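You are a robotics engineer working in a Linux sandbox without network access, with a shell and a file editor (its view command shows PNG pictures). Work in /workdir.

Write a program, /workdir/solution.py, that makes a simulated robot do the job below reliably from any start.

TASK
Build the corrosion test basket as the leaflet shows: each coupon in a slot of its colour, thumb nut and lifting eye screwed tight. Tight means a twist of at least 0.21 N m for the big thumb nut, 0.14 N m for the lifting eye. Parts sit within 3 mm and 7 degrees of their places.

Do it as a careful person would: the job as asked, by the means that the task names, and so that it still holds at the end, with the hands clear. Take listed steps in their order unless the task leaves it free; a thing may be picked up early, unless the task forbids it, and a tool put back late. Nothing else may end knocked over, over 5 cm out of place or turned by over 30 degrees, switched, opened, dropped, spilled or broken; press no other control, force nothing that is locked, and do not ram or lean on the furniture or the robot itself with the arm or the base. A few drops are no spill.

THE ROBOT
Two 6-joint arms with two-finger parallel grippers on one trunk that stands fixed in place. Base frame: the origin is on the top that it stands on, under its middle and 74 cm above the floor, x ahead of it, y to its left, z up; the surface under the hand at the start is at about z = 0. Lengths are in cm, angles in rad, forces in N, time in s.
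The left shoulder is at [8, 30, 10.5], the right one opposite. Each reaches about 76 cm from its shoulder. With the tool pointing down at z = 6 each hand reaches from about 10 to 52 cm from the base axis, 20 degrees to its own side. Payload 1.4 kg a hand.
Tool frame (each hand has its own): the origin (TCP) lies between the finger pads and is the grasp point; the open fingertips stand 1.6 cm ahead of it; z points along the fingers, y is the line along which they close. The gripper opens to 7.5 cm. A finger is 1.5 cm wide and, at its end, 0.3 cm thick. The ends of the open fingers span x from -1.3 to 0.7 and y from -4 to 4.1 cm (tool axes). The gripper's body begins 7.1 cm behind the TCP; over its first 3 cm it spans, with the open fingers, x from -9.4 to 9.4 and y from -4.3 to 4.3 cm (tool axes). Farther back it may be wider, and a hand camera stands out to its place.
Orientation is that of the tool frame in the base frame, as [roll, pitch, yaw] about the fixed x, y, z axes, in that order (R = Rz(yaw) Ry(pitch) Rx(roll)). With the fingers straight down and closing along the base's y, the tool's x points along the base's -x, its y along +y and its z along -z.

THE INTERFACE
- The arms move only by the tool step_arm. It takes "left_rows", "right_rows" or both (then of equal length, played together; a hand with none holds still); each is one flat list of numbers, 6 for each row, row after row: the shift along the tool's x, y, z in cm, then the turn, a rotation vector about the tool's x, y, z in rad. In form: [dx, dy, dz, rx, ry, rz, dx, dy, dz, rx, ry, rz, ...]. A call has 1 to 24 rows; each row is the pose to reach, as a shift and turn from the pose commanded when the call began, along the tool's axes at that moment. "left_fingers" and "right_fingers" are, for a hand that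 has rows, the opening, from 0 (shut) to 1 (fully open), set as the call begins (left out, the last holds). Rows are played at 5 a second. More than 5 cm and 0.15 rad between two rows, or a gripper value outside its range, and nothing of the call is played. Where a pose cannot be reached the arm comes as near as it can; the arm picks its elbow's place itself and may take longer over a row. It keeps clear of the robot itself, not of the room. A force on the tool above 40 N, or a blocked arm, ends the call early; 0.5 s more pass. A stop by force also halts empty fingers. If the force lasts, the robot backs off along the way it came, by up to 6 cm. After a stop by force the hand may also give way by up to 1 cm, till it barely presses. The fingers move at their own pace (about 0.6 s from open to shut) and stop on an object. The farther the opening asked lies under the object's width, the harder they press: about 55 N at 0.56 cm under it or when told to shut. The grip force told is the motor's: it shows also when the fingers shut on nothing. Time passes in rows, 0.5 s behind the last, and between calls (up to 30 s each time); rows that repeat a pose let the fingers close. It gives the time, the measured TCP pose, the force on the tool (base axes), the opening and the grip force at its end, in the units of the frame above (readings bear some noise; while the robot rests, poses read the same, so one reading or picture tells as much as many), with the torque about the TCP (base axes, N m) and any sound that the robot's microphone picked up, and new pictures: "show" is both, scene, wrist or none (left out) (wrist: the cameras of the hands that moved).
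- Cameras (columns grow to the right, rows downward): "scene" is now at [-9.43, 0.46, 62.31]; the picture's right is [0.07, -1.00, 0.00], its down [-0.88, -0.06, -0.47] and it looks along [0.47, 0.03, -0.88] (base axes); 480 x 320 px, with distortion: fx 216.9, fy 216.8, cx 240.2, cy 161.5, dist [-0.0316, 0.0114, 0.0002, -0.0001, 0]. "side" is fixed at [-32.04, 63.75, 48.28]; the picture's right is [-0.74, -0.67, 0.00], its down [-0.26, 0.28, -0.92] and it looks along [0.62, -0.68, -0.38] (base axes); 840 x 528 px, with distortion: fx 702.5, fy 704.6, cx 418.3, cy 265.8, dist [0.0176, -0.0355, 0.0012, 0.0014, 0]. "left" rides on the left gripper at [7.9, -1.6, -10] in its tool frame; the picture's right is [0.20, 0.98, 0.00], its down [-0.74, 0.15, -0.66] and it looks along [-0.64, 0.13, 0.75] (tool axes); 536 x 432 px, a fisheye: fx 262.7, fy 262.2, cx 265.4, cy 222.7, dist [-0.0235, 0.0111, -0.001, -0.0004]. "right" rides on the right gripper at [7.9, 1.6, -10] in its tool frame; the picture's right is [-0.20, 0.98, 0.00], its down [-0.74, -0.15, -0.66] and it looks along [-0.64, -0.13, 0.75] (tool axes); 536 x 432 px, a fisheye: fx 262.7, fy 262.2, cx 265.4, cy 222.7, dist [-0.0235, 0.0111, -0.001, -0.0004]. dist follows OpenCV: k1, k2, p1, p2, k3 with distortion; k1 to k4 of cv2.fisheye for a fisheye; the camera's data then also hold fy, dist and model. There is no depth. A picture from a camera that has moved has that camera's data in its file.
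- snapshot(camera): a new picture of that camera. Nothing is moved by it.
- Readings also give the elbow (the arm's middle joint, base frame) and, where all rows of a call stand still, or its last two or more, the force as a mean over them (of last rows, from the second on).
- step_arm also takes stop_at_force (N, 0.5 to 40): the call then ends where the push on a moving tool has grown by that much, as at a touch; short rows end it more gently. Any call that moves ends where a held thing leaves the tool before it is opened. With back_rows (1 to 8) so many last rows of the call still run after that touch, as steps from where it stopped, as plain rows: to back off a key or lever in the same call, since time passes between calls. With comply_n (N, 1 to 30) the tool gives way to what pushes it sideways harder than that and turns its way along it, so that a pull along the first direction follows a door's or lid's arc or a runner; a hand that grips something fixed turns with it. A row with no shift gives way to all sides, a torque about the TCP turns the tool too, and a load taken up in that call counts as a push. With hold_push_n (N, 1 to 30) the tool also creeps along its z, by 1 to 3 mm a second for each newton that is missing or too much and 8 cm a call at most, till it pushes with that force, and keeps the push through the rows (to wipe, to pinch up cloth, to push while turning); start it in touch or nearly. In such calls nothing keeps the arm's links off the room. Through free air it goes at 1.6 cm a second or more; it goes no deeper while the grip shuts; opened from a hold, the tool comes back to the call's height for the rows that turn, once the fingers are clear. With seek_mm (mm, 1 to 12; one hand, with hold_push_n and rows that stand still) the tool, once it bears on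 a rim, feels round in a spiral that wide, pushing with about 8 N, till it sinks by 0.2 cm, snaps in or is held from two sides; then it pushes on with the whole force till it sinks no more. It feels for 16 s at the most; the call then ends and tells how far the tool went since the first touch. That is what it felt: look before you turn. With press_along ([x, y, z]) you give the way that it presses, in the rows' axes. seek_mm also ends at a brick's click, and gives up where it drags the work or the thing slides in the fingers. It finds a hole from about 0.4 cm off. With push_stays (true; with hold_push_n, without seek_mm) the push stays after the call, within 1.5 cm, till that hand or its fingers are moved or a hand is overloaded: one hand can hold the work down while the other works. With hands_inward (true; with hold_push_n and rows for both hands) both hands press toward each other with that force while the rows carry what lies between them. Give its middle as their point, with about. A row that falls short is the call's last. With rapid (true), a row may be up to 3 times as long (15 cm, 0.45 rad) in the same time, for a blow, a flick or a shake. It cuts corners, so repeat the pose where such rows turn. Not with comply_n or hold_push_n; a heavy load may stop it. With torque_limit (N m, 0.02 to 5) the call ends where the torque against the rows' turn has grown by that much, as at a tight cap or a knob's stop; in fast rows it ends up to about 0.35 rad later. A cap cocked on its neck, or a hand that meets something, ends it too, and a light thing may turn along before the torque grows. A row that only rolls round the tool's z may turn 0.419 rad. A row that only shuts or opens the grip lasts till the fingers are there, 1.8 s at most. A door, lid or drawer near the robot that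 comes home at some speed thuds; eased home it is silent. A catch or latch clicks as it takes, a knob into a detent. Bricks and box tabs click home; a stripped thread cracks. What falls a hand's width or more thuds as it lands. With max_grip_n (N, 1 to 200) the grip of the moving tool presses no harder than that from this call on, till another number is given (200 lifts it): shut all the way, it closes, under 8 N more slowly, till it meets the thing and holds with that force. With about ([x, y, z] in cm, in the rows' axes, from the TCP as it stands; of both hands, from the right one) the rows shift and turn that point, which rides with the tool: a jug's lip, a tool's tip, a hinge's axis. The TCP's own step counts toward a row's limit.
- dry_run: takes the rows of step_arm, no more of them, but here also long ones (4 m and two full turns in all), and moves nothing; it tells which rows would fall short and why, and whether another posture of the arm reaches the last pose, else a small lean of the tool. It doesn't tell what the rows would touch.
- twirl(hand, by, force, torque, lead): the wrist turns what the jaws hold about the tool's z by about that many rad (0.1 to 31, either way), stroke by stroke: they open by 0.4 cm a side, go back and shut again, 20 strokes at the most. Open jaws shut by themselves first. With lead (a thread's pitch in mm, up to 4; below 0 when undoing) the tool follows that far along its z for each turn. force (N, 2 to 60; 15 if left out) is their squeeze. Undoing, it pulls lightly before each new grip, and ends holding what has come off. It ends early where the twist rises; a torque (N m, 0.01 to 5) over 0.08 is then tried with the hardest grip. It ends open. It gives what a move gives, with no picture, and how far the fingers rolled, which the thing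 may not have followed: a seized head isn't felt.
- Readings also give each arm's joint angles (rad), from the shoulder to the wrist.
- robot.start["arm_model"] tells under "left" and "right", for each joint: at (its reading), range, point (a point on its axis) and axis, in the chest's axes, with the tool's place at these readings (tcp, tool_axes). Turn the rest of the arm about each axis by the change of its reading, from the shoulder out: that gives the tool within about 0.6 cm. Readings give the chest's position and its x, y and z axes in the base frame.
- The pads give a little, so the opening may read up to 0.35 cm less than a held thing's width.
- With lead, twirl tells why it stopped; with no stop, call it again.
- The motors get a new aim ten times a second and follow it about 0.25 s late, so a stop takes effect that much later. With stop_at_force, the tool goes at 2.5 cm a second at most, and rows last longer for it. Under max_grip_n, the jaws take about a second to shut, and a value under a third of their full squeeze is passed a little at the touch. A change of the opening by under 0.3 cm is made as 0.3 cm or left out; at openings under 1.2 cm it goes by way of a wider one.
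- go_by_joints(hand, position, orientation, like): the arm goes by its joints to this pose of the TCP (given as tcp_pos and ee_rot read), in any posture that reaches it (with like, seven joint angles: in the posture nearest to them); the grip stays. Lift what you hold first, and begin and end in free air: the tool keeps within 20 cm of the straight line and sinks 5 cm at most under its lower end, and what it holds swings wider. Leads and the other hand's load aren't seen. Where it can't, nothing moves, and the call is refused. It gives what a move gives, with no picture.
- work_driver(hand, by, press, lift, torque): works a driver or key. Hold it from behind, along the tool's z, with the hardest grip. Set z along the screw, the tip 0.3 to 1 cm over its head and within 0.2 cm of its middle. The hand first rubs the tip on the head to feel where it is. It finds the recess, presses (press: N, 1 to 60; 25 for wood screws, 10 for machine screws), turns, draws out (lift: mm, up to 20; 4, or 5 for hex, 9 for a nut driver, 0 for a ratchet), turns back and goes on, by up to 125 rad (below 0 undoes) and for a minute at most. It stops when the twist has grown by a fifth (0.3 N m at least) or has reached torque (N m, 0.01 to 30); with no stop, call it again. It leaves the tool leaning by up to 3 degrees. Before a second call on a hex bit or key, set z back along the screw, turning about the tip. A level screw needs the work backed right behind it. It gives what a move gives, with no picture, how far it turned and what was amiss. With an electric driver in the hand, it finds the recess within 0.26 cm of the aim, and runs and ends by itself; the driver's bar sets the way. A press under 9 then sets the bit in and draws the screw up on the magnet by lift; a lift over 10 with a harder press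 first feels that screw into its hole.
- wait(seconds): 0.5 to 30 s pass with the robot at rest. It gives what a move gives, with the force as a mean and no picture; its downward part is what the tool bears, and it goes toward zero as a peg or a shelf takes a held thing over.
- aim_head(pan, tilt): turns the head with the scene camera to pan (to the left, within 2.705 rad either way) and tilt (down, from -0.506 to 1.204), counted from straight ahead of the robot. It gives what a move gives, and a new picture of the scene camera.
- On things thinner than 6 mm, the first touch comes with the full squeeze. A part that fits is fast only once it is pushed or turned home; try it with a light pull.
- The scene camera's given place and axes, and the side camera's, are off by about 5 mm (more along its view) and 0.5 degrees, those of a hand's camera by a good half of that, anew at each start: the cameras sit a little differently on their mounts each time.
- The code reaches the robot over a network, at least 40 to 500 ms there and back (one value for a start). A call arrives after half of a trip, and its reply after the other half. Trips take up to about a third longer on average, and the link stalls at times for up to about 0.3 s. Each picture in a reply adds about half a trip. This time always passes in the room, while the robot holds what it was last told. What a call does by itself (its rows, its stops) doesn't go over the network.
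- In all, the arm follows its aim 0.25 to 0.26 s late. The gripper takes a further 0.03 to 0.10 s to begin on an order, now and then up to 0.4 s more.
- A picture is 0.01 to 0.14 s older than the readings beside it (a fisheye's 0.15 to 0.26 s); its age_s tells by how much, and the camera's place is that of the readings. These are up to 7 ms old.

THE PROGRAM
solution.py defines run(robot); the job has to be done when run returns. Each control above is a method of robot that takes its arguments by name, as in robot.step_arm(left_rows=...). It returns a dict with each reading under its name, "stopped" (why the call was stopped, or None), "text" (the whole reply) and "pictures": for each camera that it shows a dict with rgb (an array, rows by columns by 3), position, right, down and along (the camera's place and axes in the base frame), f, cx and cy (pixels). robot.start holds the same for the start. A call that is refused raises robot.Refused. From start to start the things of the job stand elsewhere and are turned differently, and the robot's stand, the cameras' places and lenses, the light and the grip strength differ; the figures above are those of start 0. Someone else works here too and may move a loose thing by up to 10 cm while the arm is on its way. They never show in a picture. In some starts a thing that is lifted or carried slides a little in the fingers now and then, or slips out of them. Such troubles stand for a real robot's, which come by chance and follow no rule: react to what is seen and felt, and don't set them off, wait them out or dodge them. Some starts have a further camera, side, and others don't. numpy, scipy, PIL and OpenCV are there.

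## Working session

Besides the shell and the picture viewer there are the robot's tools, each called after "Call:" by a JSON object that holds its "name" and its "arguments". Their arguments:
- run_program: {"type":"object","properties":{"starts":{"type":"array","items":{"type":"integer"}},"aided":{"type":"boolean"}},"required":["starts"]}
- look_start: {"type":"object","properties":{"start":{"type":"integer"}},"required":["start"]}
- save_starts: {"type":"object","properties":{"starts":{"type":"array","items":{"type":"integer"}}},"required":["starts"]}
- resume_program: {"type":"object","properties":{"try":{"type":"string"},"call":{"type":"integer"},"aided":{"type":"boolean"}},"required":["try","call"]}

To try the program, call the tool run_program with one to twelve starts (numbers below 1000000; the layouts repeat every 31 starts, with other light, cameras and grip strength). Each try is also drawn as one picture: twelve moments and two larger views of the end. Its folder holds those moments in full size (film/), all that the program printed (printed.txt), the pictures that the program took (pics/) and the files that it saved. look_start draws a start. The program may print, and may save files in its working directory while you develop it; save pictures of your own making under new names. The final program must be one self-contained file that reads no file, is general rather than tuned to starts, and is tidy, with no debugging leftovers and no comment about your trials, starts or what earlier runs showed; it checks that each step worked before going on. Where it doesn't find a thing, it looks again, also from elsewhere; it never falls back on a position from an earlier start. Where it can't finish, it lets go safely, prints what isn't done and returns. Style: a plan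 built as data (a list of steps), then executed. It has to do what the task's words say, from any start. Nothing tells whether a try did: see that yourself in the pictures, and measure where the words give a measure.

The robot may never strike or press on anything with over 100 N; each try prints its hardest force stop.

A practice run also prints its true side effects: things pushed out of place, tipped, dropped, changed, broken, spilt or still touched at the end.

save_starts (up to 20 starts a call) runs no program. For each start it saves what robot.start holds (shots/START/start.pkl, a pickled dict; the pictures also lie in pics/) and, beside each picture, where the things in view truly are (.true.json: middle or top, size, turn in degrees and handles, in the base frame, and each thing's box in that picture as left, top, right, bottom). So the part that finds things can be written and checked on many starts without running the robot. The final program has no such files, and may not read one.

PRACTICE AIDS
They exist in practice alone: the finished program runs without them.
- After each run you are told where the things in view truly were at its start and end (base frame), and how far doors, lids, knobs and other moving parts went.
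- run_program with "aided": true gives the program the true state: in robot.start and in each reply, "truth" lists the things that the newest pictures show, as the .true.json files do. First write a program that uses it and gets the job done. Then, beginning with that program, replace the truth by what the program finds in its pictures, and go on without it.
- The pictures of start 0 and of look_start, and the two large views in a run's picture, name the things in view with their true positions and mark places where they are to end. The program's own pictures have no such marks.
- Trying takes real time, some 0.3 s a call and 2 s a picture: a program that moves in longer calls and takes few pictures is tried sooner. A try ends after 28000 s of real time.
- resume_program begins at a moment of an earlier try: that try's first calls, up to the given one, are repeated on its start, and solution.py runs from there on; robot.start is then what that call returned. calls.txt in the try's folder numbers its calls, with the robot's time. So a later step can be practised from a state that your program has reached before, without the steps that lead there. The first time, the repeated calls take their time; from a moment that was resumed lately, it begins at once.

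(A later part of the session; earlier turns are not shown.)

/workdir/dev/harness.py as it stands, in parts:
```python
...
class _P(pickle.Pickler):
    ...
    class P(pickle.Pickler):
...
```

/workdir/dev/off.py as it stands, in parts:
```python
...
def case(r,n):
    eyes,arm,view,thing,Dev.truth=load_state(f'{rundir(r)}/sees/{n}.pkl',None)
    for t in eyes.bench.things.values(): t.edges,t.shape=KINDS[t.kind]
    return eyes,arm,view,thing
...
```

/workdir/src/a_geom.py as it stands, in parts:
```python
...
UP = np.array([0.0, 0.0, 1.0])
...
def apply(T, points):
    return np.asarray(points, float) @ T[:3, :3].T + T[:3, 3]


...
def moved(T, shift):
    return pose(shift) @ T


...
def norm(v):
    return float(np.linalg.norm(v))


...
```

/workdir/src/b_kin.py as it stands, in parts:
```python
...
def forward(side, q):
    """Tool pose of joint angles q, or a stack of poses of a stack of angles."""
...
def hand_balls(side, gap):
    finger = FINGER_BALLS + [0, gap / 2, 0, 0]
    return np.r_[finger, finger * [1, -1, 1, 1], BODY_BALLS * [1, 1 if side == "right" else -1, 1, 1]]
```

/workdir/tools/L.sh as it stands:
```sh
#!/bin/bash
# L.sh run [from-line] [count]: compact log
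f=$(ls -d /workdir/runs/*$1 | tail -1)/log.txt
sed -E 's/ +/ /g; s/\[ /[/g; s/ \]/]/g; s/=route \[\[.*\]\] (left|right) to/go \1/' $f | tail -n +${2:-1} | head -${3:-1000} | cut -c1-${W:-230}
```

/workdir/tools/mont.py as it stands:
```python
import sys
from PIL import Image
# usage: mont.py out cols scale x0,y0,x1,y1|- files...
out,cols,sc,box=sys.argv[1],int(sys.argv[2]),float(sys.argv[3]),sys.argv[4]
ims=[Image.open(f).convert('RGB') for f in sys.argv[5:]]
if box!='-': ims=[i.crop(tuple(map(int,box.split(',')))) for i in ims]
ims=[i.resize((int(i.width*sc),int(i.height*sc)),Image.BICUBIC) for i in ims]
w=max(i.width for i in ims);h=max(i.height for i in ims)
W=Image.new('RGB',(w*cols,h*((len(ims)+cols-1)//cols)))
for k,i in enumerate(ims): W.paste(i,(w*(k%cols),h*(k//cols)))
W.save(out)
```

Call:
{"name": "run_program", "arguments": {"starts": [0,7,18,29,11,25,1,2], "aided": true}}

```text
start 0: the program ran to its end; ended at 692 s after 340 calls; force stops 0; side effects: none; picture: runs/025_start0/film.png
truly, at the start (base frame, cm): basket foot middle [16.5, 8.7, 7.4], turned 83.0 degrees; slotted carrier middle [27.5, 26.7, 1.8], turned 87.0 degrees; keeper disc middle [41.9, 24.7, 1.2], turned -100.0 degrees; copper coupon middle [23.0, -13.3, 3.9], turned -89.0 degrees; brass coupon middle [39.8, -12.9, 3.9], turned -89.0 degrees; steel coupon middle [31.4, -13.1, 3.9], turned -89.0 degrees; copper coupon middle [35.6, -13.0, 3.9], turned -89.0 degrees; brass coupon middle [27.2, -13.2, 3.9], turned -89.0 degrees; steel coupon middle [44.0, -12.8, 3.9], turned -89.0 degrees; guard rod middle [35.8, -19.2, 4.5], turned -89.0 degrees; guard rod middle [40.0, -19.1, 4.5], turned -89.0 degrees; guard rod middle [44.2, -19.0, 4.5], turned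 -89.0 degrees; spacer sleeve middle [23.6, -25.2, 2.0], turned 103.0 degrees; thick washer middle [23.2, -19.5, 3.1], turned -89.0 degrees; big thumb nut middle [39.6, -28.3, 0.7], turned 125.0 degrees; lifting eye middle [28.5, 1.8, 0.8], turned -168.0 degrees
truly, at the end (base frame, cm): basket foot middle [14.1, 6.0, 7.4], turned 172.0 degrees; slotted carrier middle [14.1, 5.9, 3.4], turned 172.0 degrees; keeper disc middle [14.1, 6.0, 10.4], turned -68.0 degrees; copper coupon middle [10.6, 6.4, 5.5], turned 172.0 degrees; brass coupon middle [16.3, 8.8, 5.5], turned -128.0 degrees; steel coupon middle [15.4, 2.6, 5.5], turned -68.0 degrees; copper coupon middle [17.7, 5.6, 5.5], turned 172.0 degrees; brass coupon middle [11.7, 3.2, 5.5], turned -128.0 degrees; steel coupon middle [12.7, 9.3, 5.5], turned -68.0 degrees; guard rod middle [13.5, 1.4, 6.1], turned -113.0 degrees; guard rod middle [18.4, 7.7, 6.1], turned -128.0 degrees; guard rod middle [10.4, 8.8, 6.1], turned 83.0 degrees; spacer sleeve middle [14.1, 6.0, 7.2], turned -83.0 degrees; thick washer middle [14.1, 6.0, 11.8], turned -113.0 degrees; big thumb nut middle [14.1, 6.0, 13.5], turned 88.0 degrees; lifting eye middle [28.5, 1.8, 0.8], turned -168.0 degrees
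FAIL Trouble('the left arm finds no free way')
t 692.0 calls 340

start 7: the program ran to its end; ended at 141 s after 82 calls; force stops 0; side effects: none; picture: runs/025_start7/film.png
truly, at the start (base frame, cm): basket foot middle [25.0, 2.0, 7.4], turned 177.0 degrees; slotted carrier middle [18.4, 19.9, 1.8], turned 110.0 degrees; keeper disc middle [39.5, 11.8, 1.2], turned 5.0 degrees; copper coupon middle [24.5, -10.5, 3.9], turned -89.0 degrees; brass coupon middle [41.3, -10.2, 3.9], turned -89.0 degrees; steel coupon middle [32.9, -10.4, 3.9], turned -89.0 degrees; copper coupon middle [37.1, -10.3, 3.9], turned -89.0 degrees; brass coupon middle [28.7, -10.4, 3.9], turned -89.0 degrees; steel coupon middle [45.5, -10.2, 3.9], turned -89.0 degrees; guard rod middle [37.2, -16.5, 4.5], turned -89.0 degrees; guard rod middle [41.4, -16.4, 4.5], turned -89.0 degrees; guard rod middle [45.6, -16.4, 4.5], turned -89.0 degrees; spacer sleeve middle [18.9, -10.4, 2.0], turned 125.0 degrees; thick washer middle [24.6, -16.7, 3.1], turned -89.0 degrees; big thumb nut middle [36.6, 0.9, 0.7], turned 57.0 degrees; lifting eye middle [29.4, 13.2, 0.8], turned -167.0 degrees
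truly, at the end (base frame, cm): basket foot middle [17.2, 5.0, 7.4], turned -124.0 degrees; slotted carrier middle [18.6, 20.3, 1.8], turned 109.0 degrees; keeper disc middle [39.5, 11.8, 1.2], turned 5.0 degrees; copper coupon middle [24.5, -10.5, 3.9], turned -89.0 degrees; brass coupon middle [41.3, -10.2, 3.9], turned -89.0 degrees; steel coupon middle [32.9, -10.4, 3.9], turned -89.0 degrees; copper coupon middle [37.1, -10.3, 3.9], turned -89.0 degrees; brass coupon middle [28.7, -10.4, 3.9], turned -89.0 degrees; steel coupon middle [45.5, -10.2, 3.9], turned -89.0 degrees; guard rod middle [37.2, -16.5, 4.5], turned -89.0 degrees; guard rod middle [41.4, -16.4, 4.5], turned -89.0 degrees; guard rod middle [45.6, -16.4, 4.5], turned -89.0 degrees; spacer sleeve middle [18.9, -10.4, 2.0], turned 125.0 degrees; thick washer middle [24.6, -16.7, 3.1], turned -89.0 degrees; big thumb nut middle [36.6, 0.9, 0.7], turned 57.0 degrees; lifting eye middle [29.4, 13.2, 0.8], turned -167.0 degrees
FAIL Refused('row 6 steps farther than a row can; nothing moved')
t 139.9 calls 81

start 18: the program ran to its end; ended at 1080 s after 551 calls; force stops 0; side effects: basket eye is still touched; picture: runs/025_start18/film.png
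truly, at the start (base frame, cm): basket foot middle [14.4, 4.9, 7.4], turned -147.0 degrees; slotted carrier middle [22.4, 29.1, 1.8], turned 115.0 degrees; keeper disc middle [38.0, 28.8, 1.2], turned 168.0 degrees; copper coupon middle [20.5, -11.2, 3.9], turned -85.0 degrees; brass coupon middle [37.2, -9.8, 3.9], turned -85.0 degrees; steel coupon middle [28.9, -10.5, 3.9], turned -85.0 degrees; copper coupon middle [33.0, -10.2, 3.9], turned -85.0 degrees; brass coupon middle [24.7, -10.9, 3.9], turned -85.0 degrees; steel coupon middle [41.4, -9.5, 3.9], turned -85.0 degrees; guard rod middle [33.6, -16.3, 4.5], turned -85.0 degrees; guard rod middle [37.8, -16.0, 4.5], turned -85.0 degrees; guard rod middle [41.9, -15.6, 4.5], turned -85.0 degrees; spacer sleeve middle [14.1, -6.9, 2.0], turned -74.0 degrees; thick washer middle [21.0, -17.4, 3.1], turned -85.0 degrees; big thumb nut middle [27.0, 3.5, 0.7], turned 55.0 degrees; lifting eye middle [36.1, -1.4, 0.8], turned -128.0 degrees
truly, at the end (base frame, cm): basket foot middle [17.0, 1.3, 7.4], turned -123.0 degrees; slotted carrier middle [17.0, 1.3, 3.4], turned -124.0 degrees; keeper disc middle [17.0, 1.3, 10.4], turned -4.0 degrees; copper coupon middle [15.0, -1.6, 5.5], turned -124.0 degrees; brass coupon middle [15.4, 4.5, 5.5], turned -64.0 degrees; steel coupon middle [20.6, 1.1, 5.5], turned 176.0 degrees; copper coupon middle [19.1, 4.4, 5.5], turned -124.0 degrees; brass coupon middle [18.6, -1.9, 5.5], turned -64.0 degrees; steel coupon middle [13.5, 1.7, 5.5], turned 176.0 degrees; guard rod middle [20.8, -1.2, 6.1], turned -48.0 degrees; guard rod middle [17.3, 6.0, 6.1], turned -108.0 degrees; guard rod middle [12.9, -0.7, 6.1], turned -19.0 degrees; spacer sleeve middle [17.1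, 1.3, 7.2], turned -47.0 degrees; thick washer middle [17.0, 1.3, 11.8], turned -124.0 degrees; big thumb nut middle [17.0, 1.3, 12.7], turned -4.0 degrees; lifting eye middle [22.4, 0.8, 18.8], turned 1.0 degrees
FAIL Trouble('the foot is not where it was')
t 1079.3 calls 551

start 29: the program ran to its end; ended at 149 s after 63 calls; force stops 0; side effects: none; picture: runs/025_start29/film.png
truly, at the start (base frame, cm): basket foot middle [36.6, 10.3, 7.4], turned -120.0 degrees; slotted carrier middle [14.9, 13.4, 1.8], turned -128.0 degrees; keeper disc middle [34.9, 28.2, 1.2], turned 132.0 degrees; copper coupon middle [23.1, -13.7, 3.9], turned -74.0 degrees; brass coupon middle [39.2, -9.0, 3.9], turned -74.0 degrees; steel coupon middle [31.1, -11.4, 3.9], turned -74.0 degrees; copper coupon middle [35.2, -10.2, 3.9], turned -74.0 degrees; brass coupon middle [27.1, -12.5, 3.9], turned -74.0 degrees; steel coupon middle [43.3, -7.9, 3.9], turned -74.0 degrees; guard rod middle [36.9, -16.2, 4.5], turned -74.0 degrees; guard rod middle [40.9, -15.0, 4.5], turned -74.0 degrees; guard rod middle [45.0, -13.9, 4.5], turned -74.0 degrees; spacer sleeve middle [49.2, 3.6, 2.0], turned 158.0 degrees; thick washer middle [24.8, -19.6, 3.1], turned -74.0 degrees; big thumb nut middle [54.1, -15.4, 0.7], turned -30.0 degrees; lifting eye middle [6.5, -6.7, 0.8], turned -168.0 degrees
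truly, at the end (base frame, cm): basket foot middle [36.6, 10.3, 7.4], turned -120.0 degrees; slotted carrier middle [14.9, 13.4, 1.8], turned -128.0 degrees; keeper disc middle [34.9, 28.2, 1.2], turned 132.0 degrees; copper coupon middle [23.1, -13.7, 3.9], turned -74.0 degrees; brass coupon middle [39.2, -9.0, 3.9], turned -74.0 degrees; steel coupon middle [31.1, -11.4, 3.9], turned -74.0 degrees; copper coupon middle [35.2, -10.2, 3.9], turned -74.0 degrees; brass coupon middle [27.1, -12.5, 3.9], turned -74.0 degrees; steel coupon middle [43.3, -7.9, 3.9], turned -74.0 degrees; guard rod middle [36.9, -16.2, 4.5], turned -74.0 degrees; guard rod middle [40.9, -15.0, 4.5], turned -74.0 degrees; guard rod middle [45.0, -13.9, 4.5], turned -74.0 degrees; spacer sleeve middle [49.2, 3.6, 2.0], turned 158.0 degrees; thick washer middle [24.8, -19.6, 3.1], turned -74.0 degrees; big thumb nut middle [54.1, -15.4, 0.7], turned -30.0 degrees; lifting eye middle [6.5, -6.7, 0.8], turned -168.0 degrees
FAIL Trouble('cannot make out the nut')
t 149.1 calls 63

start 11: the program ran to its end; ended at 356 s after 181 calls; force stops 0; side effects: basket coupon2 is still touched; picture: runs/025_start11/film.png
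truly, at the start (base frame, cm): basket foot middle [36.6, 0.0, 7.4], turned 110.0 degrees; slotted carrier middle [18.5, 9.8, 1.8], turned 75.0 degrees; keeper disc middle [40.7, 25.2, 1.2], turned -149.0 degrees; copper coupon middle [26.4, -13.8, 3.9], turned -93.0 degrees; brass coupon middle [43.2, -14.6, 3.9], turned -93.0 degrees; steel coupon middle [34.8, -14.2, 3.9], turned -93.0 degrees; copper coupon middle [39.0, -14.4, 3.9], turned -93.0 degrees; brass coupon middle [30.6, -14.0, 3.9], turned -93.0 degrees; steel coupon middle [47.4, -14.8, 3.9], turned -93.0 degrees; guard rod middle [38.7, -20.6, 4.5], turned -93.0 degrees; guard rod middle [42.9, -20.8, 4.5], turned -93.0 degrees; guard rod middle [47.1, -21.0, 4.5], turned -93.0 degrees; spacer sleeve middle [14.2, -10.5, 2.0], turned 99.0 degrees; thick washer middle [26.1, -20.0, 3.1], turned -93.0 degrees; big thumb nut middle [21.1, -7.9, 0.7], turned 2.0 degrees; lifting eye middle [13.5, -21.5, 0.8], turned 97.0 degrees
truly, at the end (base frame, cm): basket foot middle [27.5, 7.4, 7.4], turned -108.0 degrees; slotted carrier middle [27.4, 7.3, 3.4], turned -109.0 degrees; keeper disc middle [40.7, 25.2, 1.2], turned -149.0 degrees; copper coupon middle [26.3, 4.0, 5.5], turned -109.0 degrees; brass coupon middle [43.2, -14.6, 3.9], turned -93.0 degrees; steel coupon middle [32.6, 5.5, 7.2], turned -11.0 degrees; copper coupon middle [39.0, -14.4, 3.9], turned -93.0 degrees; brass coupon middle [29.6, 4.6, 5.5], turned -49.0 degrees; steel coupon middle [47.4, -14.8, 3.9], turned -93.0 degrees; guard rod middle [38.7, -20.6, 4.5], turned -93.0 degrees; guard rod middle [42.9, -20.8, 4.5], turned -93.0 degrees; guard rod middle [47.1, -21.0, 4.5], turned -93.0 degrees; spacer sleeve middle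 [27.5, 7.3, 7.2], turned -70.0 degrees; thick washer middle [26.1, -20.0, 3.1], turned -93.0 degrees; big thumb nut middle [21.1, -7.9, 0.7], turned 2.0 degrees; lifting eye middle [13.5, -21.5, 0.8], turned 97.0 degrees
FAIL Trouble('the carrier is not where it was')
t 356.0 calls 181

start 25: the program ran to its end; ended at 775 s after 401 calls; force stops 0; side effects: none; picture: runs/025_start25/film.png
truly, at the start (base frame, cm): basket foot middle [17.1, 11.0, 7.4], turned 84.0 degrees; slotted carrier middle [21.7, 29.2, 1.8], turned 111.0 degrees; keeper disc middle [38.8, 30.3, 1.2], turned 10.0 degrees; copper coupon middle [26.0, -2.1, 3.9], turned -96.0 degrees; brass coupon middle [42.7, -3.7, 3.9], turned -96.0 degrees; steel coupon middle [34.4, -2.9, 3.9], turned -96.0 degrees; copper coupon middle [38.5, -3.3, 3.9], turned -96.0 degrees; brass coupon middle [30.2, -2.5, 3.9], turned -96.0 degrees; steel coupon middle [46.9, -4.2, 3.9], turned -96.0 degrees; guard rod middle [37.9, -9.5, 4.5], turned -96.0 degrees; guard rod middle [42.1, -9.9, 4.5], turned -96.0 degrees; guard rod middle [46.3, -10.3, 4.5], turned -96.0 degrees; spacer sleeve middle [18.3, -14.5, 2.0], turned 155.0 degrees; thick washer middle [25.4, -8.2, 3.1], turned -96.0 degrees; big thumb nut middle [30.1, 15.7, 0.7], turned -17.0 degrees; lifting eye middle [34.8, 5.9, 0.8], turned -62.0 degrees
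truly, at the end (base frame, cm): basket foot middle [16.0, 0.0, 7.4], turned 144.0 degrees; slotted carrier middle [16.0, -0.1, 3.4], turned 145.0 degrees; keeper disc middle [16.0, 0.0, 10.4], turned -96.0 degrees; copper coupon middle [13.2, 2.0, 5.5], turned -35.0 degrees; brass coupon middle [19.3, 1.5, 5.5], turned -155.0 degrees; steel coupon middle [15.7, -3.7, 5.5], turned -95.0 degrees; copper coupon middle [19.0, -2.1, 5.5], turned 145.0 degrees; brass coupon middle [12.8, -1.6, 5.5], turned -155.0 degrees; steel coupon middle [16.3, 3.6, 5.5], turned -95.0 degrees; guard rod middle [13.4, -3.8, 6.1], turned -155.0 degrees; guard rod middle [20.6, -0.5, 6.1], turned -50.0 degrees; guard rod middle [14.1, 4.1, 6.1], turned -80.0 degrees; thick washer middle [16.1, 0.0, 11.8], turned -80.0 degrees; big thumb nut middle [16.0, 0.0, 13.5], turned 173.0 degrees; lifting eye middle [34.8, 5.9, 0.8], turned -62.0 degrees; temperature probe middle [26.3, 51.5, 8.3], turned -90.0 degrees
FAIL Trouble('the right arm finds no free way')
t 775.3 calls 401

start 1: the program ran to its end; ended at 705 s after 293 calls; force stops 0; side effects: none; picture: runs/025_start1/film.png
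truly, at the start (base frame, cm): basket foot middle [21.1, 18.2, 7.4], turned -76.0 degrees; slotted carrier middle [41.5, 16.2, 1.8], turned -55.0 degrees; keeper disc middle [47.9, 35.9, 1.2], turned 127.0 degrees; copper coupon middle [25.0, -3.8, 3.9], turned -101.0 degrees; brass coupon middle [41.5, -6.9, 3.9], turned -101.0 degrees; steel coupon middle [33.2, -5.3, 3.9], turned -101.0 degrees; copper coupon middle [37.3, -6.1, 3.9], turned -101.0 degrees; brass coupon middle [29.1, -4.6, 3.9], turned -101.0 degrees; steel coupon middle [45.6, -7.7, 3.9], turned -101.0 degrees; guard rod middle [36.2, -12.2, 4.5], turned -101.0 degrees; guard rod middle [40.3, -13.0, 4.5], turned -101.0 degrees; guard rod middle [44.4, -13.8, 4.5], turned -101.0 degrees; spacer sleeve middle [37.0, -21.5, 2.0], turned -148.0 degrees; thick washer middle [23.8, -9.9, 3.1], turned -101.0 degrees; big thumb nut middle [38.9, -29.8, 0.7], turned -137.0 degrees; lifting eye middle [9.9, -0.6, 0.8], turned 122.0 degrees
truly, at the end (base frame, cm): basket foot middle [27.3, 11.9, 7.4], turned -106.0 degrees; slotted carrier middle [27.3, 12.0, 3.4], turned -106.0 degrees; keeper disc middle [47.9, 35.9, 1.2], turned 127.0 degrees; copper coupon middle [26.3, 8.6, 5.5], turned -105.0 degrees; brass coupon middle [24.8, 14.5, 5.5], turned -46.0 degrees; steel coupon middle [30.8, 12.8, 5.5], turned 14.0 degrees; copper coupon middle [28.3, 15.5, 5.5], turned -106.0 degrees; brass coupon middle [29.7, 9.3, 5.5], turned -46.0 degrees; steel coupon middle [45.6, -7.7, 3.9], turned -101.0 degrees; guard rod middle [36.2, -12.2, 4.5], turned -101.0 degrees; guard rod middle [40.3, -13.0, 4.5], turned -101.0 degrees; guard rod middle [44.4, -13.8, 4.5], turned -101.0 degrees; spacer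 sleeve middle [27.3, 12.0, 7.2], turned 151.0 degrees; thick washer middle [23.8, -9.9, 3.1], turned -101.0 degrees; big thumb nut middle [38.9, -29.8, 0.7], turned -137.0 degrees; lifting eye middle [9.9, -0.6, 0.8], turned 122.0 degrees
FAIL Trouble('no grip suits the coupon 6')
t 704.0 calls 293

start 2: the program ran to its end; ended at 683 s after 340 calls; force stops 0; side effects: none; picture: runs/025_start2/film.png
truly, at the start (base frame, cm): basket foot middle [43.4, 4.0, 7.4], turned 70.0 degrees; slotted carrier middle [25.3, 33.2, 1.8], turned -2.0 degrees; keeper disc middle [38.5, 33.0, 1.2], turned -179.0 degrees; copper coupon middle [20.2, -9.8, 3.9], turned -85.0 degrees; brass coupon middle [37.0, -8.5, 3.9], turned -85.0 degrees; steel coupon middle [28.6, -9.1, 3.9], turned -85.0 degrees; copper coupon middle [32.8, -8.8, 3.9], turned -85.0 degrees; brass coupon middle [24.4, -9.5, 3.9], turned -85.0 degrees; steel coupon middle [41.2, -8.1, 3.9], turned -85.0 degrees; guard rod middle [33.3, -15.0, 4.5], turned -85.0 degrees; guard rod middle [37.5, -14.6, 4.5], turned -85.0 degrees; guard rod middle [41.6, -14.3, 4.5], turned -85.0 degrees; spacer sleeve middle [33.1, 12.0, 2.0], turned -122.0 degrees; thick washer middle [20.7, -16.0, 3.1], turned -85.0 degrees; big thumb nut middle [17.0, 17.6, 0.7], turned -173.0 degrees; lifting eye middle [26.4, 19.0, 0.8], turned -17.0 degrees
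truly, at the end (base frame, cm): basket foot middle [17.9, 1.4, 7.4], turned 160.0 degrees; slotted carrier middle [17.9, 1.4, 3.4], turned 161.0 degrees; keeper disc middle [17.8, 1.4, 10.4], turned 41.0 degrees; copper coupon middle [14.5, 2.6, 5.5], turned -19.0 degrees; brass coupon middle [20.7, 3.8, 5.5], turned -139.0 degrees; steel coupon middle [18.6, -2.2, 5.5], turned -79.0 degrees; copper coupon middle [21.2, 0.1, 5.5], turned 161.0 degrees; brass coupon middle [15.1, -0.8, 5.5], turned -139.0 degrees; steel coupon middle [17.3, 5.0, 5.5], turned -79.0 degrees; guard rod middle [16.4, -2.9, 6.1], turned -125.0 degrees; guard rod middle [22.5, 2.3, 6.1], turned -139.0 degrees; guard rod middle [15.0, 4.9, 6.1], turned 71.0 degrees; spacer sleeve middle [17.9, 1.3, 7.2], turned 113.0 degrees; thick washer middle [17.8, 1.4, 11.8], turned -124.0 degrees; big thumb nut middle [17.9, 1.4, 13.5], turned 92.0 degrees; lifting eye middle [26.4, 19.0, 0.8], turned -17.0 degrees
FAIL Trouble('the left arm finds no free way')
t 683.3 calls 340
```

```bash
cd /workdir; for s in 0 7 18 29 11 25 1 2; do echo "== $s"; grep -E "TROUBLE|  ! " runs/025_start$s/log.txt | cut -c1-170 | head -14; done
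```

```text
== 0
[ 340  692.0] TROUBLE the left arm finds no free way
[ 340  692.0] TROUBLE the left arm finds no free way
[ 340  692.0] TROUBLE the left arm finds no free way
[ 340  692.0] TROUBLE the left arm finds no free way
[ 340  692.0] TROUBLE the left arm finds no free way
== 7
[  44   96.7]   ! step_arm None | right hand out of reach, approached as far as the arm can: row 1 (row 1: the arm would meet the other arm; short by 1.8 cm and 0.052 rad
[  45   97.5]   ! step_arm None | right hand out of reach, approached as far as the arm can: row 1 (row 1: the arm would meet the other arm; short by 2.4 cm and 0.087 rad
[  46   98.4]   ! step_arm None | right hand out of reach, approached as far as the arm can: row 1 (row 1: the arm would meet the other arm; short by 1.8 cm and 0.07 rad)
[  47   99.2]   ! step_arm None | right hand out of reach, approached as far as the arm can: row 1 (row 1: the arm would meet the other arm; short by 2.0 cm and 0.035 rad
[  48  100.1]   ! step_arm None | right hand out of reach, approached as far as the arm can: row 1 (row 1: the arm would meet the other arm; short by 1.2 cm and 0.052 rad
[  49  101.0]   ! step_arm None | right hand out of reach, approached as far as the arm can: row 1 (row 1: the arm would meet the other arm; short by 1.9 cm and 0.052 rad
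[  50  102.9] TROUBLE the fingers missed the carrier
[  54  107.4]   ! step_arm None | right hand out of reach, approached as far as the arm can: row 1 (row 1: joint 4 at its end (1 is at the shoulder); short by 0.8 cm and 
[  59  116.1] TROUBLE the fingers missed the carrier
[  61  118.5]   ! step_arm None | right hand out of reach, approached as far as the arm can: row 1 (row 1: joint 4 at its end (1 is at the shoulder); short by 1.6 cm and 
[  65  121.6]   ! step_arm None | right hand out of reach, approached as far as the arm can: row 1 (row 1: the arm would meet the other arm; short by 0.6 cm and 0.017 rad
[  66  122.5]   ! step_arm None | right hand out of reach, approached as far as the arm can: row 1 (row 1: the arm would meet the other arm; short by 1.2 cm and 0.052 rad
[  67  123.3]   ! step_arm None | right hand out of reach, approached as far as the arm can: row 1 (row 1: the arm would meet the other arm; short by 1.2 cm and 0.052 rad
[  68  125.2] TROUBLE the fingers missed the carrier
== 18
[ 115  248.1] TROUBLE the coupon 1 does not go home
[ 123  261.4] TROUBLE the coupon 1 does not go home
[ 131  274.9] TROUBLE the coupon 1 does not go home
[ 527 1050.2] TROUBLE the foot is not where it was
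[ 533 1057.7] TROUBLE the foot is not where it was
[ 539 1064.9] TROUBLE the foot is not where it was
[ 545 1072.1] TROUBLE the foot is not where it was
[ 551 1079.3] TROUBLE the foot is not where it was
== 29
[  63  149.1] TROUBLE cannot make out the nut
== 11
[ 157  309.5] TROUBLE the carrier is not where it was
[ 163  322.5] TROUBLE the carrier is not where it was
[ 169  334.6] TROUBLE the carrier is not where it was
[ 175  347.3] TROUBLE the carrier is not where it was
[ 181  356.0] TROUBLE the carrier is not where it was
== 25
[ 328  621.6]   ! step_arm stopped in row 7 (left hand): the held thing left the tool; the commanded pose is now the measured one | stopped in row 7 (left hand): the held
[ 328  621.6] TROUBLE the left arm was stopped: stopped in row 7 (left hand): the held thing left the tool; the commanded pose is now the measured one
[ 401  775.3] TROUBLE the right arm finds no free way
[ 401  775.3] TROUBLE the right arm finds no free way
[ 401  775.3] TROUBLE the right arm finds no free way
[ 401  775.3] TROUBLE the right arm finds no free way
[ 401  775.3] TROUBLE the right arm finds no free way
== 1
[ 253  617.8] TROUBLE no grip suits the coupon 6
[ 263  639.2] TROUBLE no grip suits the coupon 6
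[ 273  661.0] TROUBLE no grip suits the coupon 6
[ 283  682.4] TROUBLE no grip suits the coupon 6
[ 293  704.0] TROUBLE no grip suits the coupon 6
== 2
[  94  199.4] TROUBLE the left arm finds no free way
[ 332  670.6] TROUBLE the left arm finds no free way
[ 334  673.9] TROUBLE the left arm finds no free way
[ 336  677.0] TROUBLE the left arm finds no free way
[ 338  680.1] TROUBLE the left arm finds no free way
[ 340  683.3] TROUBLE the left arm finds no free way
```

```bash
cd /workdir && W=200 tools/L.sh 025_start0 | tail -42 | head -24; echo; W=200 tools/L.sh 025_start2 | grep -B14 -A6 "94 199.4\] TROUBLE" 
```

```text
[338 682.3] STATE 338 screw nut
[338 682.3] screw <screw nut>
[338 682.3] .go right [8.27 -61.97 24.86] lean 28
[340 692.0] TROUBLE the left arm finds no free way
[340 692.0] recover <screw nut>
[340 692.0] screw <screw nut>
[340 692.0] TROUBLE the left arm finds no free way
[340 692.0] recover <screw nut>
[340 692.0] screw <screw nut>
[340 692.0] TROUBLE the left arm finds no free way
[340 692.0] recover <screw nut>
[340 692.0] screw <screw nut>
[340 692.0] TROUBLE the left arm finds no free way
[340 692.0] recover <screw nut>
[340 692.0] screw <screw nut>
[340 692.0] TROUBLE the left arm finds no free way
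[340 692.0] Traceback (most recent call last):
 File "solution.py", line 2003, in run
 b.perform(step)
 ~~~~~~~~~^^^^^^
 File "solution.py", line 1783, in perform
 return getattr(self, step.action)(step)
 ~~~~~~~~~~~~~~~~~~~~~~~~~~^^^^^^
 File "solution.py", line 1941, in g

[87 191.6] ..=push_to 0.09 to 3.70 rel [0.06 0.07 3.79 0.13 0.11 0.04] F [0.7 0. -0.1]
[88 193.4] ..=push_to 0.08 to 1.20 rel [0.04 0.09 1.28 0.07 0.15 0.1] F [0. -1.1 1.2]
[89 195.3] ..=push_to 0.43 to -0.45 rel [0.1 0.16 -0.02 0.37 -0.02 -0.08] F [-0.5 1.1 2.7]
[89 195.3] .let_go sleeve
[91 197.5] ..=fingers None tcp [18.39 1.61 9.42] lean 31 gap 2.7 F [-0.2 0. -0.5] lag [2 0 -6 2 -1 3]
[93 199.4] fit45 sight_foot share 0.91 n 219 moved [0.19 -0.03 0.37 0.8 -0.04 0.3]
[93 199.4] ..=see True left foot est [18.51 1.35 0.31] yaw 161.2 tilt 0.7 TRUE [17.9, 1.4, 7.4] z0 0.0 yaw 160.0 tilt 0
[93 199.4] fit46 refine_sleeve share 0.74 n 25 moved [0.04 0.01 -0.01 0.51 0.17 -0.]
[93 199.4] .=see True left sleeve est [18.53 1.41 5.41] yaw -123.8 tilt 0.7 local [0. 0. 5.1 -0. 0. 75.01] TRUE [17.9, 1.3, 7.2] z0 5.2 yaw 113.0 tilt 0
[93 199.4] STATE 93 fit coupon 1
[93 199.4] fit <fit coupon 1>
[93 199.4] .fetch <fit coupon 1>
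[93 199.4] ..review
[94 199.4] ..pick coupon 1 grip(2.4 right) carrier
[94 199.4] TROUBLE the left arm finds no free way
[94 199.4] recover <fit coupon 1>
[95 201.3] .=fingers None tcp [18.46 1.56 12.23] lean 31 gap 2.7 F [0.4 -0.7 1.3] lag [0 -4 -3 3 1 5]
[96 203.2] fit <fit coupon 1>
[96 203.2] .fetch <fit coupon 1>
[96 203.2] ..review
[97 203.2] ..pick coupon 1 grip(2.4 right) carrier
```

```bash
cd /workdir && cat dev/off.py; W=260 tools/L.sh 025_start7 | sed -n '/STATE.*stand/,$p' | cut -c1-260 | head -60
```

```text
# offline replay of saved sightings: exec this, then see_case(run, n)
import sys,glob,os
os.environ['OFFLINE']='1'
exec(''.join(open(f).read() for f in sorted(glob.glob('/workdir/src/*.py'))+['/workdir/dev/harness.py','/workdir/dev/trace.py']))
os.makedirs('/workdir/runs/000_off',exist_ok=True); os.chdir('/workdir/runs/000_off'); Dev.logf=sys.stdout
def rundir(r): return sorted(glob.glob(f'/workdir/runs/*{r}'))[-1]
def case(r,n):
    eyes,arm,view,thing,Dev.truth=load_state(f'{rundir(r)}/sees/{n}.pkl',None)
    for t in eyes.bench.things.values(): t.edges,t.shape=KINDS[t.kind]
    return eyes,arm,view,thing
def state(r,n):
    b=load_state(f'{rundir(r)}/states/{n}.pkl',None)
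    for t in b.things.values(): t.edges,t.shape=KINDS[t.kind]
    return b
if __name__=='__main__' and len(sys.argv)>2 and sys.argv[0].endswith('off.py'):
    for n in sys.argv[2:]:
        eyes,arm,view,thing=case(sys.argv[1],n); eyes.see(arm,view,thing)
[21 43.7] STATE 21 stand foot
[21 43.7] stand <stand foot>
[21 43.7] .review
[22 43.7] .=station [grip(2.4 left),4.39] 
[22 43.7] .pick foot grip(2.4 left) None
[22 43.7] ..go left [25.33 1.87 17.69] lean 20
[24 49.2] fit21 sight_rack share 0.82 n 301 moved [-0.07 0.06 0.03 0.05 0.25 -0.06]
[24 49.2] fit22 sight_foot share 0.91 n 104 moved [0.05 -0.02 -0.02 0.04 -0.26 0.2]
[24 49.2] ..=see True left foot est [25.4 1.55 -0.02] yaw 176.5 tilt 0.2 TRUE [25.0, 2.0, 7.4] z0 0.0 yaw 177.0 tilt 0
[25 51.8] ..=settle None miss [0.09 -0.02 -0.16] rot [0.17 0.24 -0.21] droop [0 0 0 0 0 0]
[26 54.2] ..=settle None miss [-0.02 0.04 -0.05] rot [-0.07 0.08 -0.19] droop [0 0 0 0 0 0]
[27 56.1] ..=fingers None tcp [25.4 1.98 12.11] lean 20 gap 0.76 F [-1.3 0.5 -0.7] lag [-2 0 -2 -2 3 -3]
[28 58.2] .=pick None tcp [25.23 2.12 15.16] lean 20 gap 0.76 F [0.5 -0.1 -12.5] lag [0 -43 -49 -40 -11 0]
[28 58.2] .set_down foot
[28 58.2] ..go left [17.66 4.73 15.13] lean 20
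[30 62.0] fit23 in_hand_foot share 0.80 n 81 moved [0.12 -0.01 -0.02 0. -0.68 0.37]
[30 62.0] fit24 in_hand_foot share 0.78 n 79 moved [0.16 -0.01 -0.09 0.02 -0.95 0.45]
[30 62.0] fit25 in_hand_foot share 0.83 n 84 moved [0.11 -0.01 -0.02 -0.03 -0.63 0.34]
[30 62.0] fit26 in_hand_foot share 0.78 n 79 moved [0.15 -0.01 -0.08 0.01 -0.92 0.43]
[30 62.0] ..=see True left foot est [17.97 4.23 2.93] yaw -124.2 tilt 0.9 inhand [3.75 0.01 11.56] TRUE [17.4, 4.8, 10.1] z0 2.6 yaw -124.0 tilt 0
[31 65.0] ..let_go foot
[33 67.3] ...=fingers None tcp [17.36 4.76 12.34] lean 19 gap 1.74 F [0.8 -0.6 -0.7] lag [6 0 -2 -7 1 -1]
[34 69.7] .locate foot
[34 69.7] ..look_at foot [left,right]
[34 69.7] ...go left [13.95 13.1 17.45] lean 30
[36 72.2] fit27 sight_carrier share 1.00 n 174 moved [0.07 0.09 0.22 0.09 0.57 0.27]
[36 72.2] fit28 sight_foot share 0.84 n 87 moved [-0.05 -0.19 0.28 0.49 -0.56 0.13]
[36 72.2] fit29 sight_foot share 0.83 n 98 moved [0.01 0.02 -0.02 0.16 -0.1 -0.26]
[36 72.2] ...=see True left foot est [17.7 4.56 0.16] yaw -123.8 tilt 0.6 TRUE [17.2, 5.0, 7.4] z0 0.0 yaw -124.0 tilt 0
[36 72.2] STATE 36 fit carrier
[36 72.2] fit <fit carrier>
[36 72.2] .fetch <fit carrier>
[36 72.2] ..review
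[37 72.2] ..pick carrier grip(2.1 right) foot
[37 72.2] ...go left [8.27 61.97 24.86] lean 28
[39 81.7] ...go right [18.34 19.52 6.45] lean 25
[43 95.4] fit30 sight_foot share 0.92 n 87 moved [0.19 -0.01 -0.45 -2.36 -0.93 3.67]
[43 95.4] fit31 sight_carrier share 1.00 n 172 moved [-0.07 -0.03 0.08 0.04 -0.02 0.7]
[43 95.4] ...=see True right carrier est [19. 19.74 0.03] yaw 110.5 tilt 0.1 TRUE [18.4, 19.9, 1.8] z0 0.0 yaw 110.0 tilt 0
[44 96.7] ! step_arm None | right hand out of reach, approached as far as the arm can: row 1 (row 1: the arm would meet the other arm; short by 1.8 cm and 0.052 rad)
[45 97.5] ! step_arm None | right hand out of reach, approached as far as the arm can: row 1 (row 1: the arm would meet the other arm; short by 2.4 cm and 0.087 rad)
[46 98.4] ! step_arm None | right hand out of reach, approached as far as the arm can: row 1 (row 1: the arm would meet the other arm; short by 1.8 cm and 0.07 rad)
[46 98.4] ...=settle None miss [0.94 -0.85 0.31] rot [-1.39 0.92 1.29] droop [17 14 -19 -16 22 24]
[47 99.2] ! step_arm None | right hand out of reach, approached as far as the arm can: row 1 (row 1: the arm would meet the other arm; short by 2.0 cm and 0.035 rad)
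[48 100.1] ! step_arm None | right hand out of reach, approached as far as the arm can: row 1 (row 1: the arm would meet the other arm; short by 1.2 cm and 0.052 rad)
[49 101.0] ! step_arm None | right hand out of reach, approached as far as the arm can: row 1 (row 1: the arm would meet the other arm; short by 1.9 cm and 0.052 rad)
[49 101.0] ...=settle None miss [0.41 -0.97 2.19] rot [-2.09 -0.06 0.04] droop [30 27 40 -40 36 40]
[50 102.9] ...=fingers None tcp [18.83 18.68 5.62] lean 25 gap 0.0 F [-0.2 -1.2 -0.2] lag [32 31 94 -150 38 39]
[50 102.9] TROUBLE the fingers missed the carrier
[50 102.9] recover <fit carrier>
[51 104.4] .=fingers None tcp [18.82 18.69 5.61] lean 25 gap 3.59 F [0.6 -0.1 1.] lag [32 32 92 -148 38 37]
[52 106.2] fit <fit carrier>
[52 106.2] .fetch <fit carrier>
[52 106.2] ..review
[53 106.2] ..pick carrier grip(2.1 right) foot
[53 106.2] ...go right [18.49 19.69 6.47] lean 25
[54 107.4] ! step_arm None | right hand out of reach, approached as far as the arm can: row 1 (row 1: joint 4 at its end (1 is at the shoulder); short by 0.8 cm and 0.035 rad)
[55 107.4] fit32 sight_foot share 0.88 n 99 moved [0.04 -0.05 -0.05 -0.2 -0.29 -0.92]
[55 107.4] fit33 sight_carrier share 0.99 n 199 moved [0.02 0. 0.05 0.08 -0.02 0.14]
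[55 107.4] ...=see True right carrier est [18.84 19.69 0.03] yaw 109.8 tilt 0.1 TRUE [18.4, 19.9, 1.8] z0 0.0 yaw 110.0 tilt 0
```

```bash
cd /workdir && grep "  ! " runs/025_start7/log.txt | head -3 | cut -c1-420; cat > scratch/t9.py <<'E'
exec(open('/workdir/dev/off.py').read())
eyes,arm,view,thing=case('025_start7',31)
b=eyes.bench; T=moved(arm.pose,-3*UP); print(T, arm.joints)
balls=hand_balls('right',4.2); P=apply(forward('right',arm.read),balls[:,:3])-[0,0,2.5]
d=np.linalg.norm(P[:,:2]-[6,30],axis=1)-balls[:,3]
for i in np.argsort(d)[:5]: print(balls[i],P[i],d[i])
E
python3 scratch/t9.py; ls runs/025_start7/film
```

```text
[  44   96.7]   ! step_arm None | right hand out of reach, approached as far as the arm can: row 1 (row 1: the arm would meet the other arm; short by 1.8 cm and 0.052 rad)
[  45   97.5]   ! step_arm None | right hand out of reach, approached as far as the arm can: row 1 (row 1: the arm would meet the other arm; short by 2.4 cm and 0.087 rad)
[  46   98.4]   ! step_arm None | right hand out of reach, approached as far as the arm can: row 1 (row 1: the arm would meet the other arm; short by 1.8 cm and 0.07 rad)
[[ 0.89  0.02  0.46 20.69]
 [ 0.03 -1.   -0.   17.89]
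 [ 0.46  0.02 -0.89  3.99]
 [ 0.    0.    0.    1.  ]] [ 1.5   0.89  0.92  1.3  -0.47  1.67]
[-8.2  -3.8  -8.3   1.25] [ 7.17 22.36  9.29] 6.474577192910287
[-5.4  -3.8  -8.3   1.25] [ 9.7  22.53 10.48] 7.086385759504836
[-9.6 -3.  -5.5  0.9] [ 7.14 21.65  6.14] 7.527999169756324
[ -4.4   0.  -22.    4.5] [ 5.13 17.99 23.2 ] 7.539351012297578
[-8.  -3.  -5.5  0.9] [ 8.59 21.74  6.82] 7.752643245678334
00_0s.png
01_15s.png
02_22s.png
03_40s.png
04_49s.png
05_67s.png
06_73s.png
07_93s.png
08_104s.png
09_119s.png
10_129s.png
11_141s.png
```

View /workdir/runs/025_start7/film/08_104s.png

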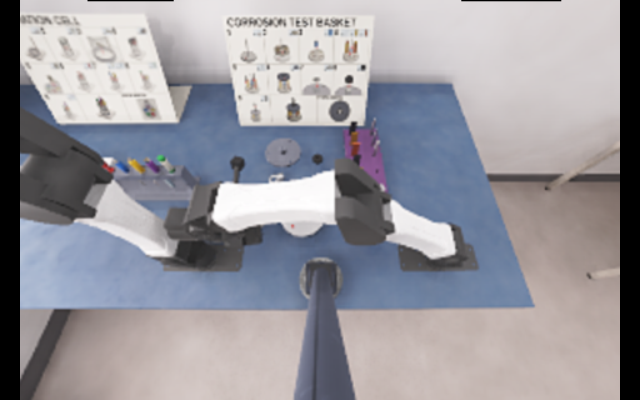

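```bash
cd /workdir && W=200 tools/L.sh 025_start29 | grep -v "^ " | tail -52 | head -44
```

```text
[15 33.1] .look_at rack [left,right]
[15 33.1] ..go left [28.31 -4.68 19.09] lean 30
[17 36.3] fit13 sight_rack share 0.81 n 328 moved [-0.16 0.36 0.42 -0.42 0.3 -0.51]
[17 36.3] ..=see True left rack est [34.72 -13.5 0.22] yaw 16.3 tilt 0.4
[17 36.3] locate eye
[17 36.3] .look_at eye [left,right]
[17 36.3] ..go left [8.27 61.97 24.86] lean 28
[19 45.3] ..go right [9.25 -10.14 12.17] lean 20
[22 55.8] fit14 sight_carrier share 0.73 n 149 moved [2.09 1.52 1.57 2.02 -4.44 0.07]
[22 55.8] fit15 spot_eye share 0.47 n 28 moved [0.59 -1.38 -2.29 0.05 -0.02 -5.33]
[22 55.8] ..=see False right eye est [6.4 -4.95 1.41] yaw 0.0 tilt 103.0 TRUE [6.5, -6.7, 0.8] z0 -0.7 yaw -168.0 tilt 104
[23 55.8] ..go right [8.27 -61.97 24.86] lean 28
[25 67.6] ..go left [13.04 -3.26 10.09] lean 40
[29 79.3] fit16 sight_rack share 0.90 n 71 moved [0.12 0.53 0.29 -0.47 0.68 -0.32]
[29 79.3] fit17 spot_eye share 0.66 n 47 moved [-0.52 -0.18 0.21 -0.09 -0.12 0.67]
[29 79.3] ..=see True left eye est [7.51 -9.11 1.62] yaw -167.3 tilt 103.0 TRUE [6.5, -6.7, 0.8] z0 -0.7 yaw -168.0 tilt 104
[29 79.3] locate nut
[29 79.3] .look_at nut [left,right]
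[29 79.3] ..go left [8.91 -17.6 11.93] lean 20
[31 83.3] fit18 sight_rack share 0.91 n 93 moved [-0.22 0.2 0.17 -0.29 0.6 -0.18]
[31 83.3] fit19 spot_nut share 0.16 n 8 moved [-0.07 -0.07 0.01 0.01 -0.01 -0.]
[31 83.3] ..=see False left nut est [8. -21.6 0.] yaw 0.0 tilt 0.0 TRUE [54.1, -15.4, 0.7] z0 0.0 yaw -30.0 tilt 0
[32 83.3] ..go left [12.08 -17.2 11.04] lean 30
[34 85.8] fit20 spot_nut share 0.12 n 6 moved [0.13 -0.35 -0.02 0.01 -0.01 0.]
[34 85.8] ..=see False left nut est [8. -21.6 0.] yaw 0.0 tilt 0.0 TRUE [54.1, -15.4, 0.7] z0 0.0 yaw -30.0 tilt 0
[35 85.8] .survey [nut] []
[35 85.8] ..go left [8.27 61.97 24.86] lean 28
[39 97.7] .look_at nut [left,right]
[39 97.7] ..go right [8.54 16.8 11.93] lean 20
[42 107.8] fit21 sight_carrier share 0.99 n 143 moved [0.68 0.05 1.11 2.64 -4.08 -0.11]
[42 107.8] fit22 spot_nut share 0.12 n 6 moved [-0.03 0.1 0. 0. -0. 0.]
[42 107.8] ..=see False right nut est [7.6 20.8 0.] yaw 0.0 tilt 0.0 TRUE [54.1, -15.4, 0.7] z0 0.0 yaw -30.0 tilt 0
[43 107.8] ..go right [11.71 16.43 11.04] lean 30
[45 110.5] fit23 sight_carrier share 0.99 n 167 moved [0.08 0. 0.01 -0.22 -0.56 -0.1]
[45 110.5] fit24 spot_nut share 0.12 n 6 moved [0.19 0.25 0.01 0.01 0. -0.]
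[45 110.5] ..=see False right nut est [7.6 20.8 0.] yaw 0.0 tilt 0.0 TRUE [54.1, -15.4, 0.7] z0 0.0 yaw -30.0 tilt 0
[46 110.5] .survey [nut] [[7.6 20.8]]
[46 110.5] ..go right [8.27 -61.97 24.86] lean 28
[51 123.4] .look_at nut [left,right]
[51 123.4] ..go left [8.91 -17.6 11.93] lean 20
[54 133.6] fit25 sight_rack share 0.95 n 80 moved [-0.41 0.43 0.35 -0.47 0.47 -0.06]
[54 133.6] fit26 spot_nut share 0.16 n 8 moved [-0.09 -0.06 -0.02 -0. -0.01 0.]
[54 133.6] ..=see False left nut est [8. -21.6 0.] yaw 0.0 tilt 0.0 TRUE [54.1, -15.4, 0.7] z0 0.0 yaw -30.0 tilt 0
[55 133.6] ..go left [12.08 -17.2 11.04] lean 30
```

```bash
cd /workdir && W=200 tools/L.sh 025_start11 | sed -n '/STATE.*coupon 3/,$p' | grep -v in_hand | head -24; echo; W=200 tools/L.sh 025_start18 | sed -n '/insert eye/,$p' | grep -v in_hand| head -16
```

```text
[134 256.8] STATE 134 fit coupon 3
[134 256.8] fit <fit coupon 3>
[134 256.8] .fetch <fit coupon 3>
[134 256.8] ..review
[135 256.8] ..pick coupon 3 grip(0.4 left) carrier
[135 256.8] ...go right [8.27 -61.97 24.86] lean 28
[137 265.1] ...go left [35.27 -12.94 10.17] lean 45
[140 275.1] fit69 sight_rack share 0.86 n 275 moved [0.02 -0.09 -0.06 -0.06 0.43 -0.03]
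[140 275.1] ...=see True left rack est [37.13 -16.72 -0.03] yaw -1.5 tilt 0.3
[141 277.0] ...=settle None miss [0.01 0. 0.29] rot [-0.24 -0.16 0.01] droop [-4 4 -4 2 -1 3]
[142 279.4] ...=fingers None tcp [35.16 -12.94 7.62] lean 45 gap 0.19 F [-0.5 0.1 0.3] lag [-2 10 -4 2 -3 2]
[143 281.3] ..=pick None tcp [35.23 -13.01 9.95] lean 45 gap 0.19 F [0.9 -1.3 0.4] lag [-4 -10 -10 8 -2 3]
[143 281.3] .insert coupon 3 <fit coupon 3>
[143 281.3] ..take_aim coupon 3 1.40
[143 281.3] ...go left [33.29 5.66 12.14] lean 45
[145 285.9] ...=see True left coupon 3 est [34.02 5.46 4.76] yaw 170.1 tilt 0.4 inhand [4.63 0.02 5.63] TRUE [34.0, 4.8, 8.3] z0 4.8 yaw -11.0 tilt 0
[145 285.9] fit74 sight_foot share 0.88 n 158 moved [0.03 -0.06 0.09 -0.29 -0.16 0.56]
[145 285.9] ...=see True left foot est [33.02 11.03 0.09] yaw -129.0 tilt 0.3 TRUE [33.1, 10.3, 7.4] z0 0.0 yaw -130.0 tilt 0
[145 285.9] ...go left [35.93 10.59 11.62] lean 45
[149 295.1] ..=settle None miss [0.82 -0.43 0.74] rot [0.42 -1.54 -0.91] droop [-9 7 8 40 -7 4]
[150 297.9] ..=push_to 1.21 to 0.40 rel [-0.96 0.38 1.61 1.09 2.31 0.36] F [2.2 -2.4 3.2]
[151 299.1] ..=push_to -0.50 to 2.20 rel [-0.04 -0.15 1.7 -0.1 0.16 0.27] F [3.9 -2.1 -1.9]
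[151 299.1] ..take_aim coupon 3 1.40
[151 299.1] ...go left [33.18 5.83 12.22] lean 45

[520 1037.0] .insert eye <fit eye>
[520 1037.0] ..take_aim eye 0.70
[520 1037.0] ...go left [18.92 2.6 19.54] lean 85
[523 1045.4] ...=see True left eye est [19.02 1.59 16.01] yaw -2.6 tilt 1.6 inhand [3.24 0.04 1.23] TRUE [17.6, 1.1, 18.5] z0 16.1 yaw 2.0 tilt 0
[523 1045.4] fit208 sight_foot share 0.54 n 26 moved [0.07 -0.01 -0.1 -0.08 -0.05 -0.04]
[523 1045.4] ...=see False left foot est [18.36 1.58 0.] yaw -123.4 tilt 0.0 TRUE [17.0, 1.3, 7.4] z0 0.0 yaw -123.0 tilt 0
[523 1045.4] ...go left [15.92 2.6 19.54] lean 85
[525 1047.5] ...=see True left eye est [16.03 1.54 16.32] yaw -2.8 tilt 2.3 inhand [3.25 0.03 1.17] TRUE [14.7, 1.1, 18.9] z0 16.4 yaw 2.0 tilt 1
[525 1047.5] fit213 sight_foot share 0.48 n 21 moved [0.37 0.37 -0.1 -0.08 -0.31 -1.2]
[525 1047.5] ...=see False left foot est [18.36 1.58 0.] yaw -123.4 tilt 0.0 TRUE [17.0, 1.3, 7.4] z0 0.0 yaw -123.0 tilt 0
[525 1047.5] ...go left [18.42 8.1 19.54] lean 85
[527 1050.2] ...=see True left eye est [18.38 7.12 16.14] yaw -2.5 tilt 2.9 inhand [3.25 0.03 1.16] TRUE [17.0, 6.7, 18.9] z0 16.5 yaw 2.0 tilt 1
[527 1050.2] fit218 sight_foot share 0.14 n 10 moved [-0.1 -0.07 -0.05 0.23 0.01 -3.37]
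[527 1050.2] ...=see False left foot est [18.36 1.58 0.] yaw -123.4 tilt 0.0 TRUE [17.0, 1.3, 7.4] z0 0.0 yaw -123.0 tilt 0
[527 1050.2] TROUBLE the foot is not where it was
[527 1050.2] recover <fit eye>
```

```bash
cd /workdir && for s in 0 7 18 11 25 1 2; do echo "== $s $(grep -h '=station' runs/025_start$s/log.txt | cut -c14- | tr '\n' ' ')"; grep -E "pick .* grip" runs/025_start$s/log.txt | sed -E 's/.*pick (.*) grip\((.*)\).*/\1:\2/; s/ (l|r)(eft|ight)/\1/; s/coupon /c/; s/guard rod /g/' | tr '\n' ' '; echo; done; python3 tools/mont.py scratch/a.png 1 3 150,50,400,250 $(ls runs/025_start29/pics/*scene.png | sed -n 2p)
```

```text
== 0  .=station [grip(2.4 left),1.71]  
foot:2.4l carrier:2.3l sleeve:2.3r sleeve:2.3r c1:2.2l c2:2.2l c3:2.3r c4:2.5r c5:2.5r c6:2.4r g1:2.4r g2:2.5r g3:2.5r keeper:2.4l washer:2.4r nut:2.4r 
== 7  .=station [grip(2.4 left),4.39]  
foot:2.4l carrier:2.1r carrier:2.1r carrier:2.1r carrier:2.0l 
== 18  .=station [grip(2.4 left),2.80]  
foot:2.4l carrier:2.1l carrier:2.1l sleeve:2.3l c1:2.3r c2:2.4r c3:2.5r c4:2.5r c5:2.5r c6:1.4r g1:2.6r g2:2.5r g3:2.4r keeper:2.4l washer:2.4r nut:2.1r eye:1.9r eye:2.0l eye:2.0l eye:1.9l 
== 11  .=station [grip(2.3 left),5.58]  
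foot:2.3l carrier:2.4l sleeve:2.3l c1:2.3r c2:2.3r c3:0.4l 
== 25  .=station [grip(2.4 left),1.84]  
foot:2.4l carrier:2.2l sleeve:2.3r c1:2.5r c2:2.4l c3:2.4l c4:2.6r c5:2.5r c6:2.3r g1:2.4r g2:2.6r g3:2.4r keeper:2.4l keeper:2.4l washer:2.5r nut:2.4l 
== 1  .=station [grip(2.4 left),52.64]  
foot:2.4l carrier:2.2l sleeve:2.3r c1:2.5l c2:2.5l c3:2.3l c4:2.3l c5:2.2l 
== 2  .=station [grip(2.3 right),1.83]  
foot:2.3r carrier:2.2l sleeve:2.3l c1:2.4r c1:2.4r c2:2.4l c3:2.3l c4:2.5r c5:2.5r c6:2.3r g1:2.4r g2:2.5r g3:2.5r keeper:2.4l washer:2.4r nut:2.4l 
```

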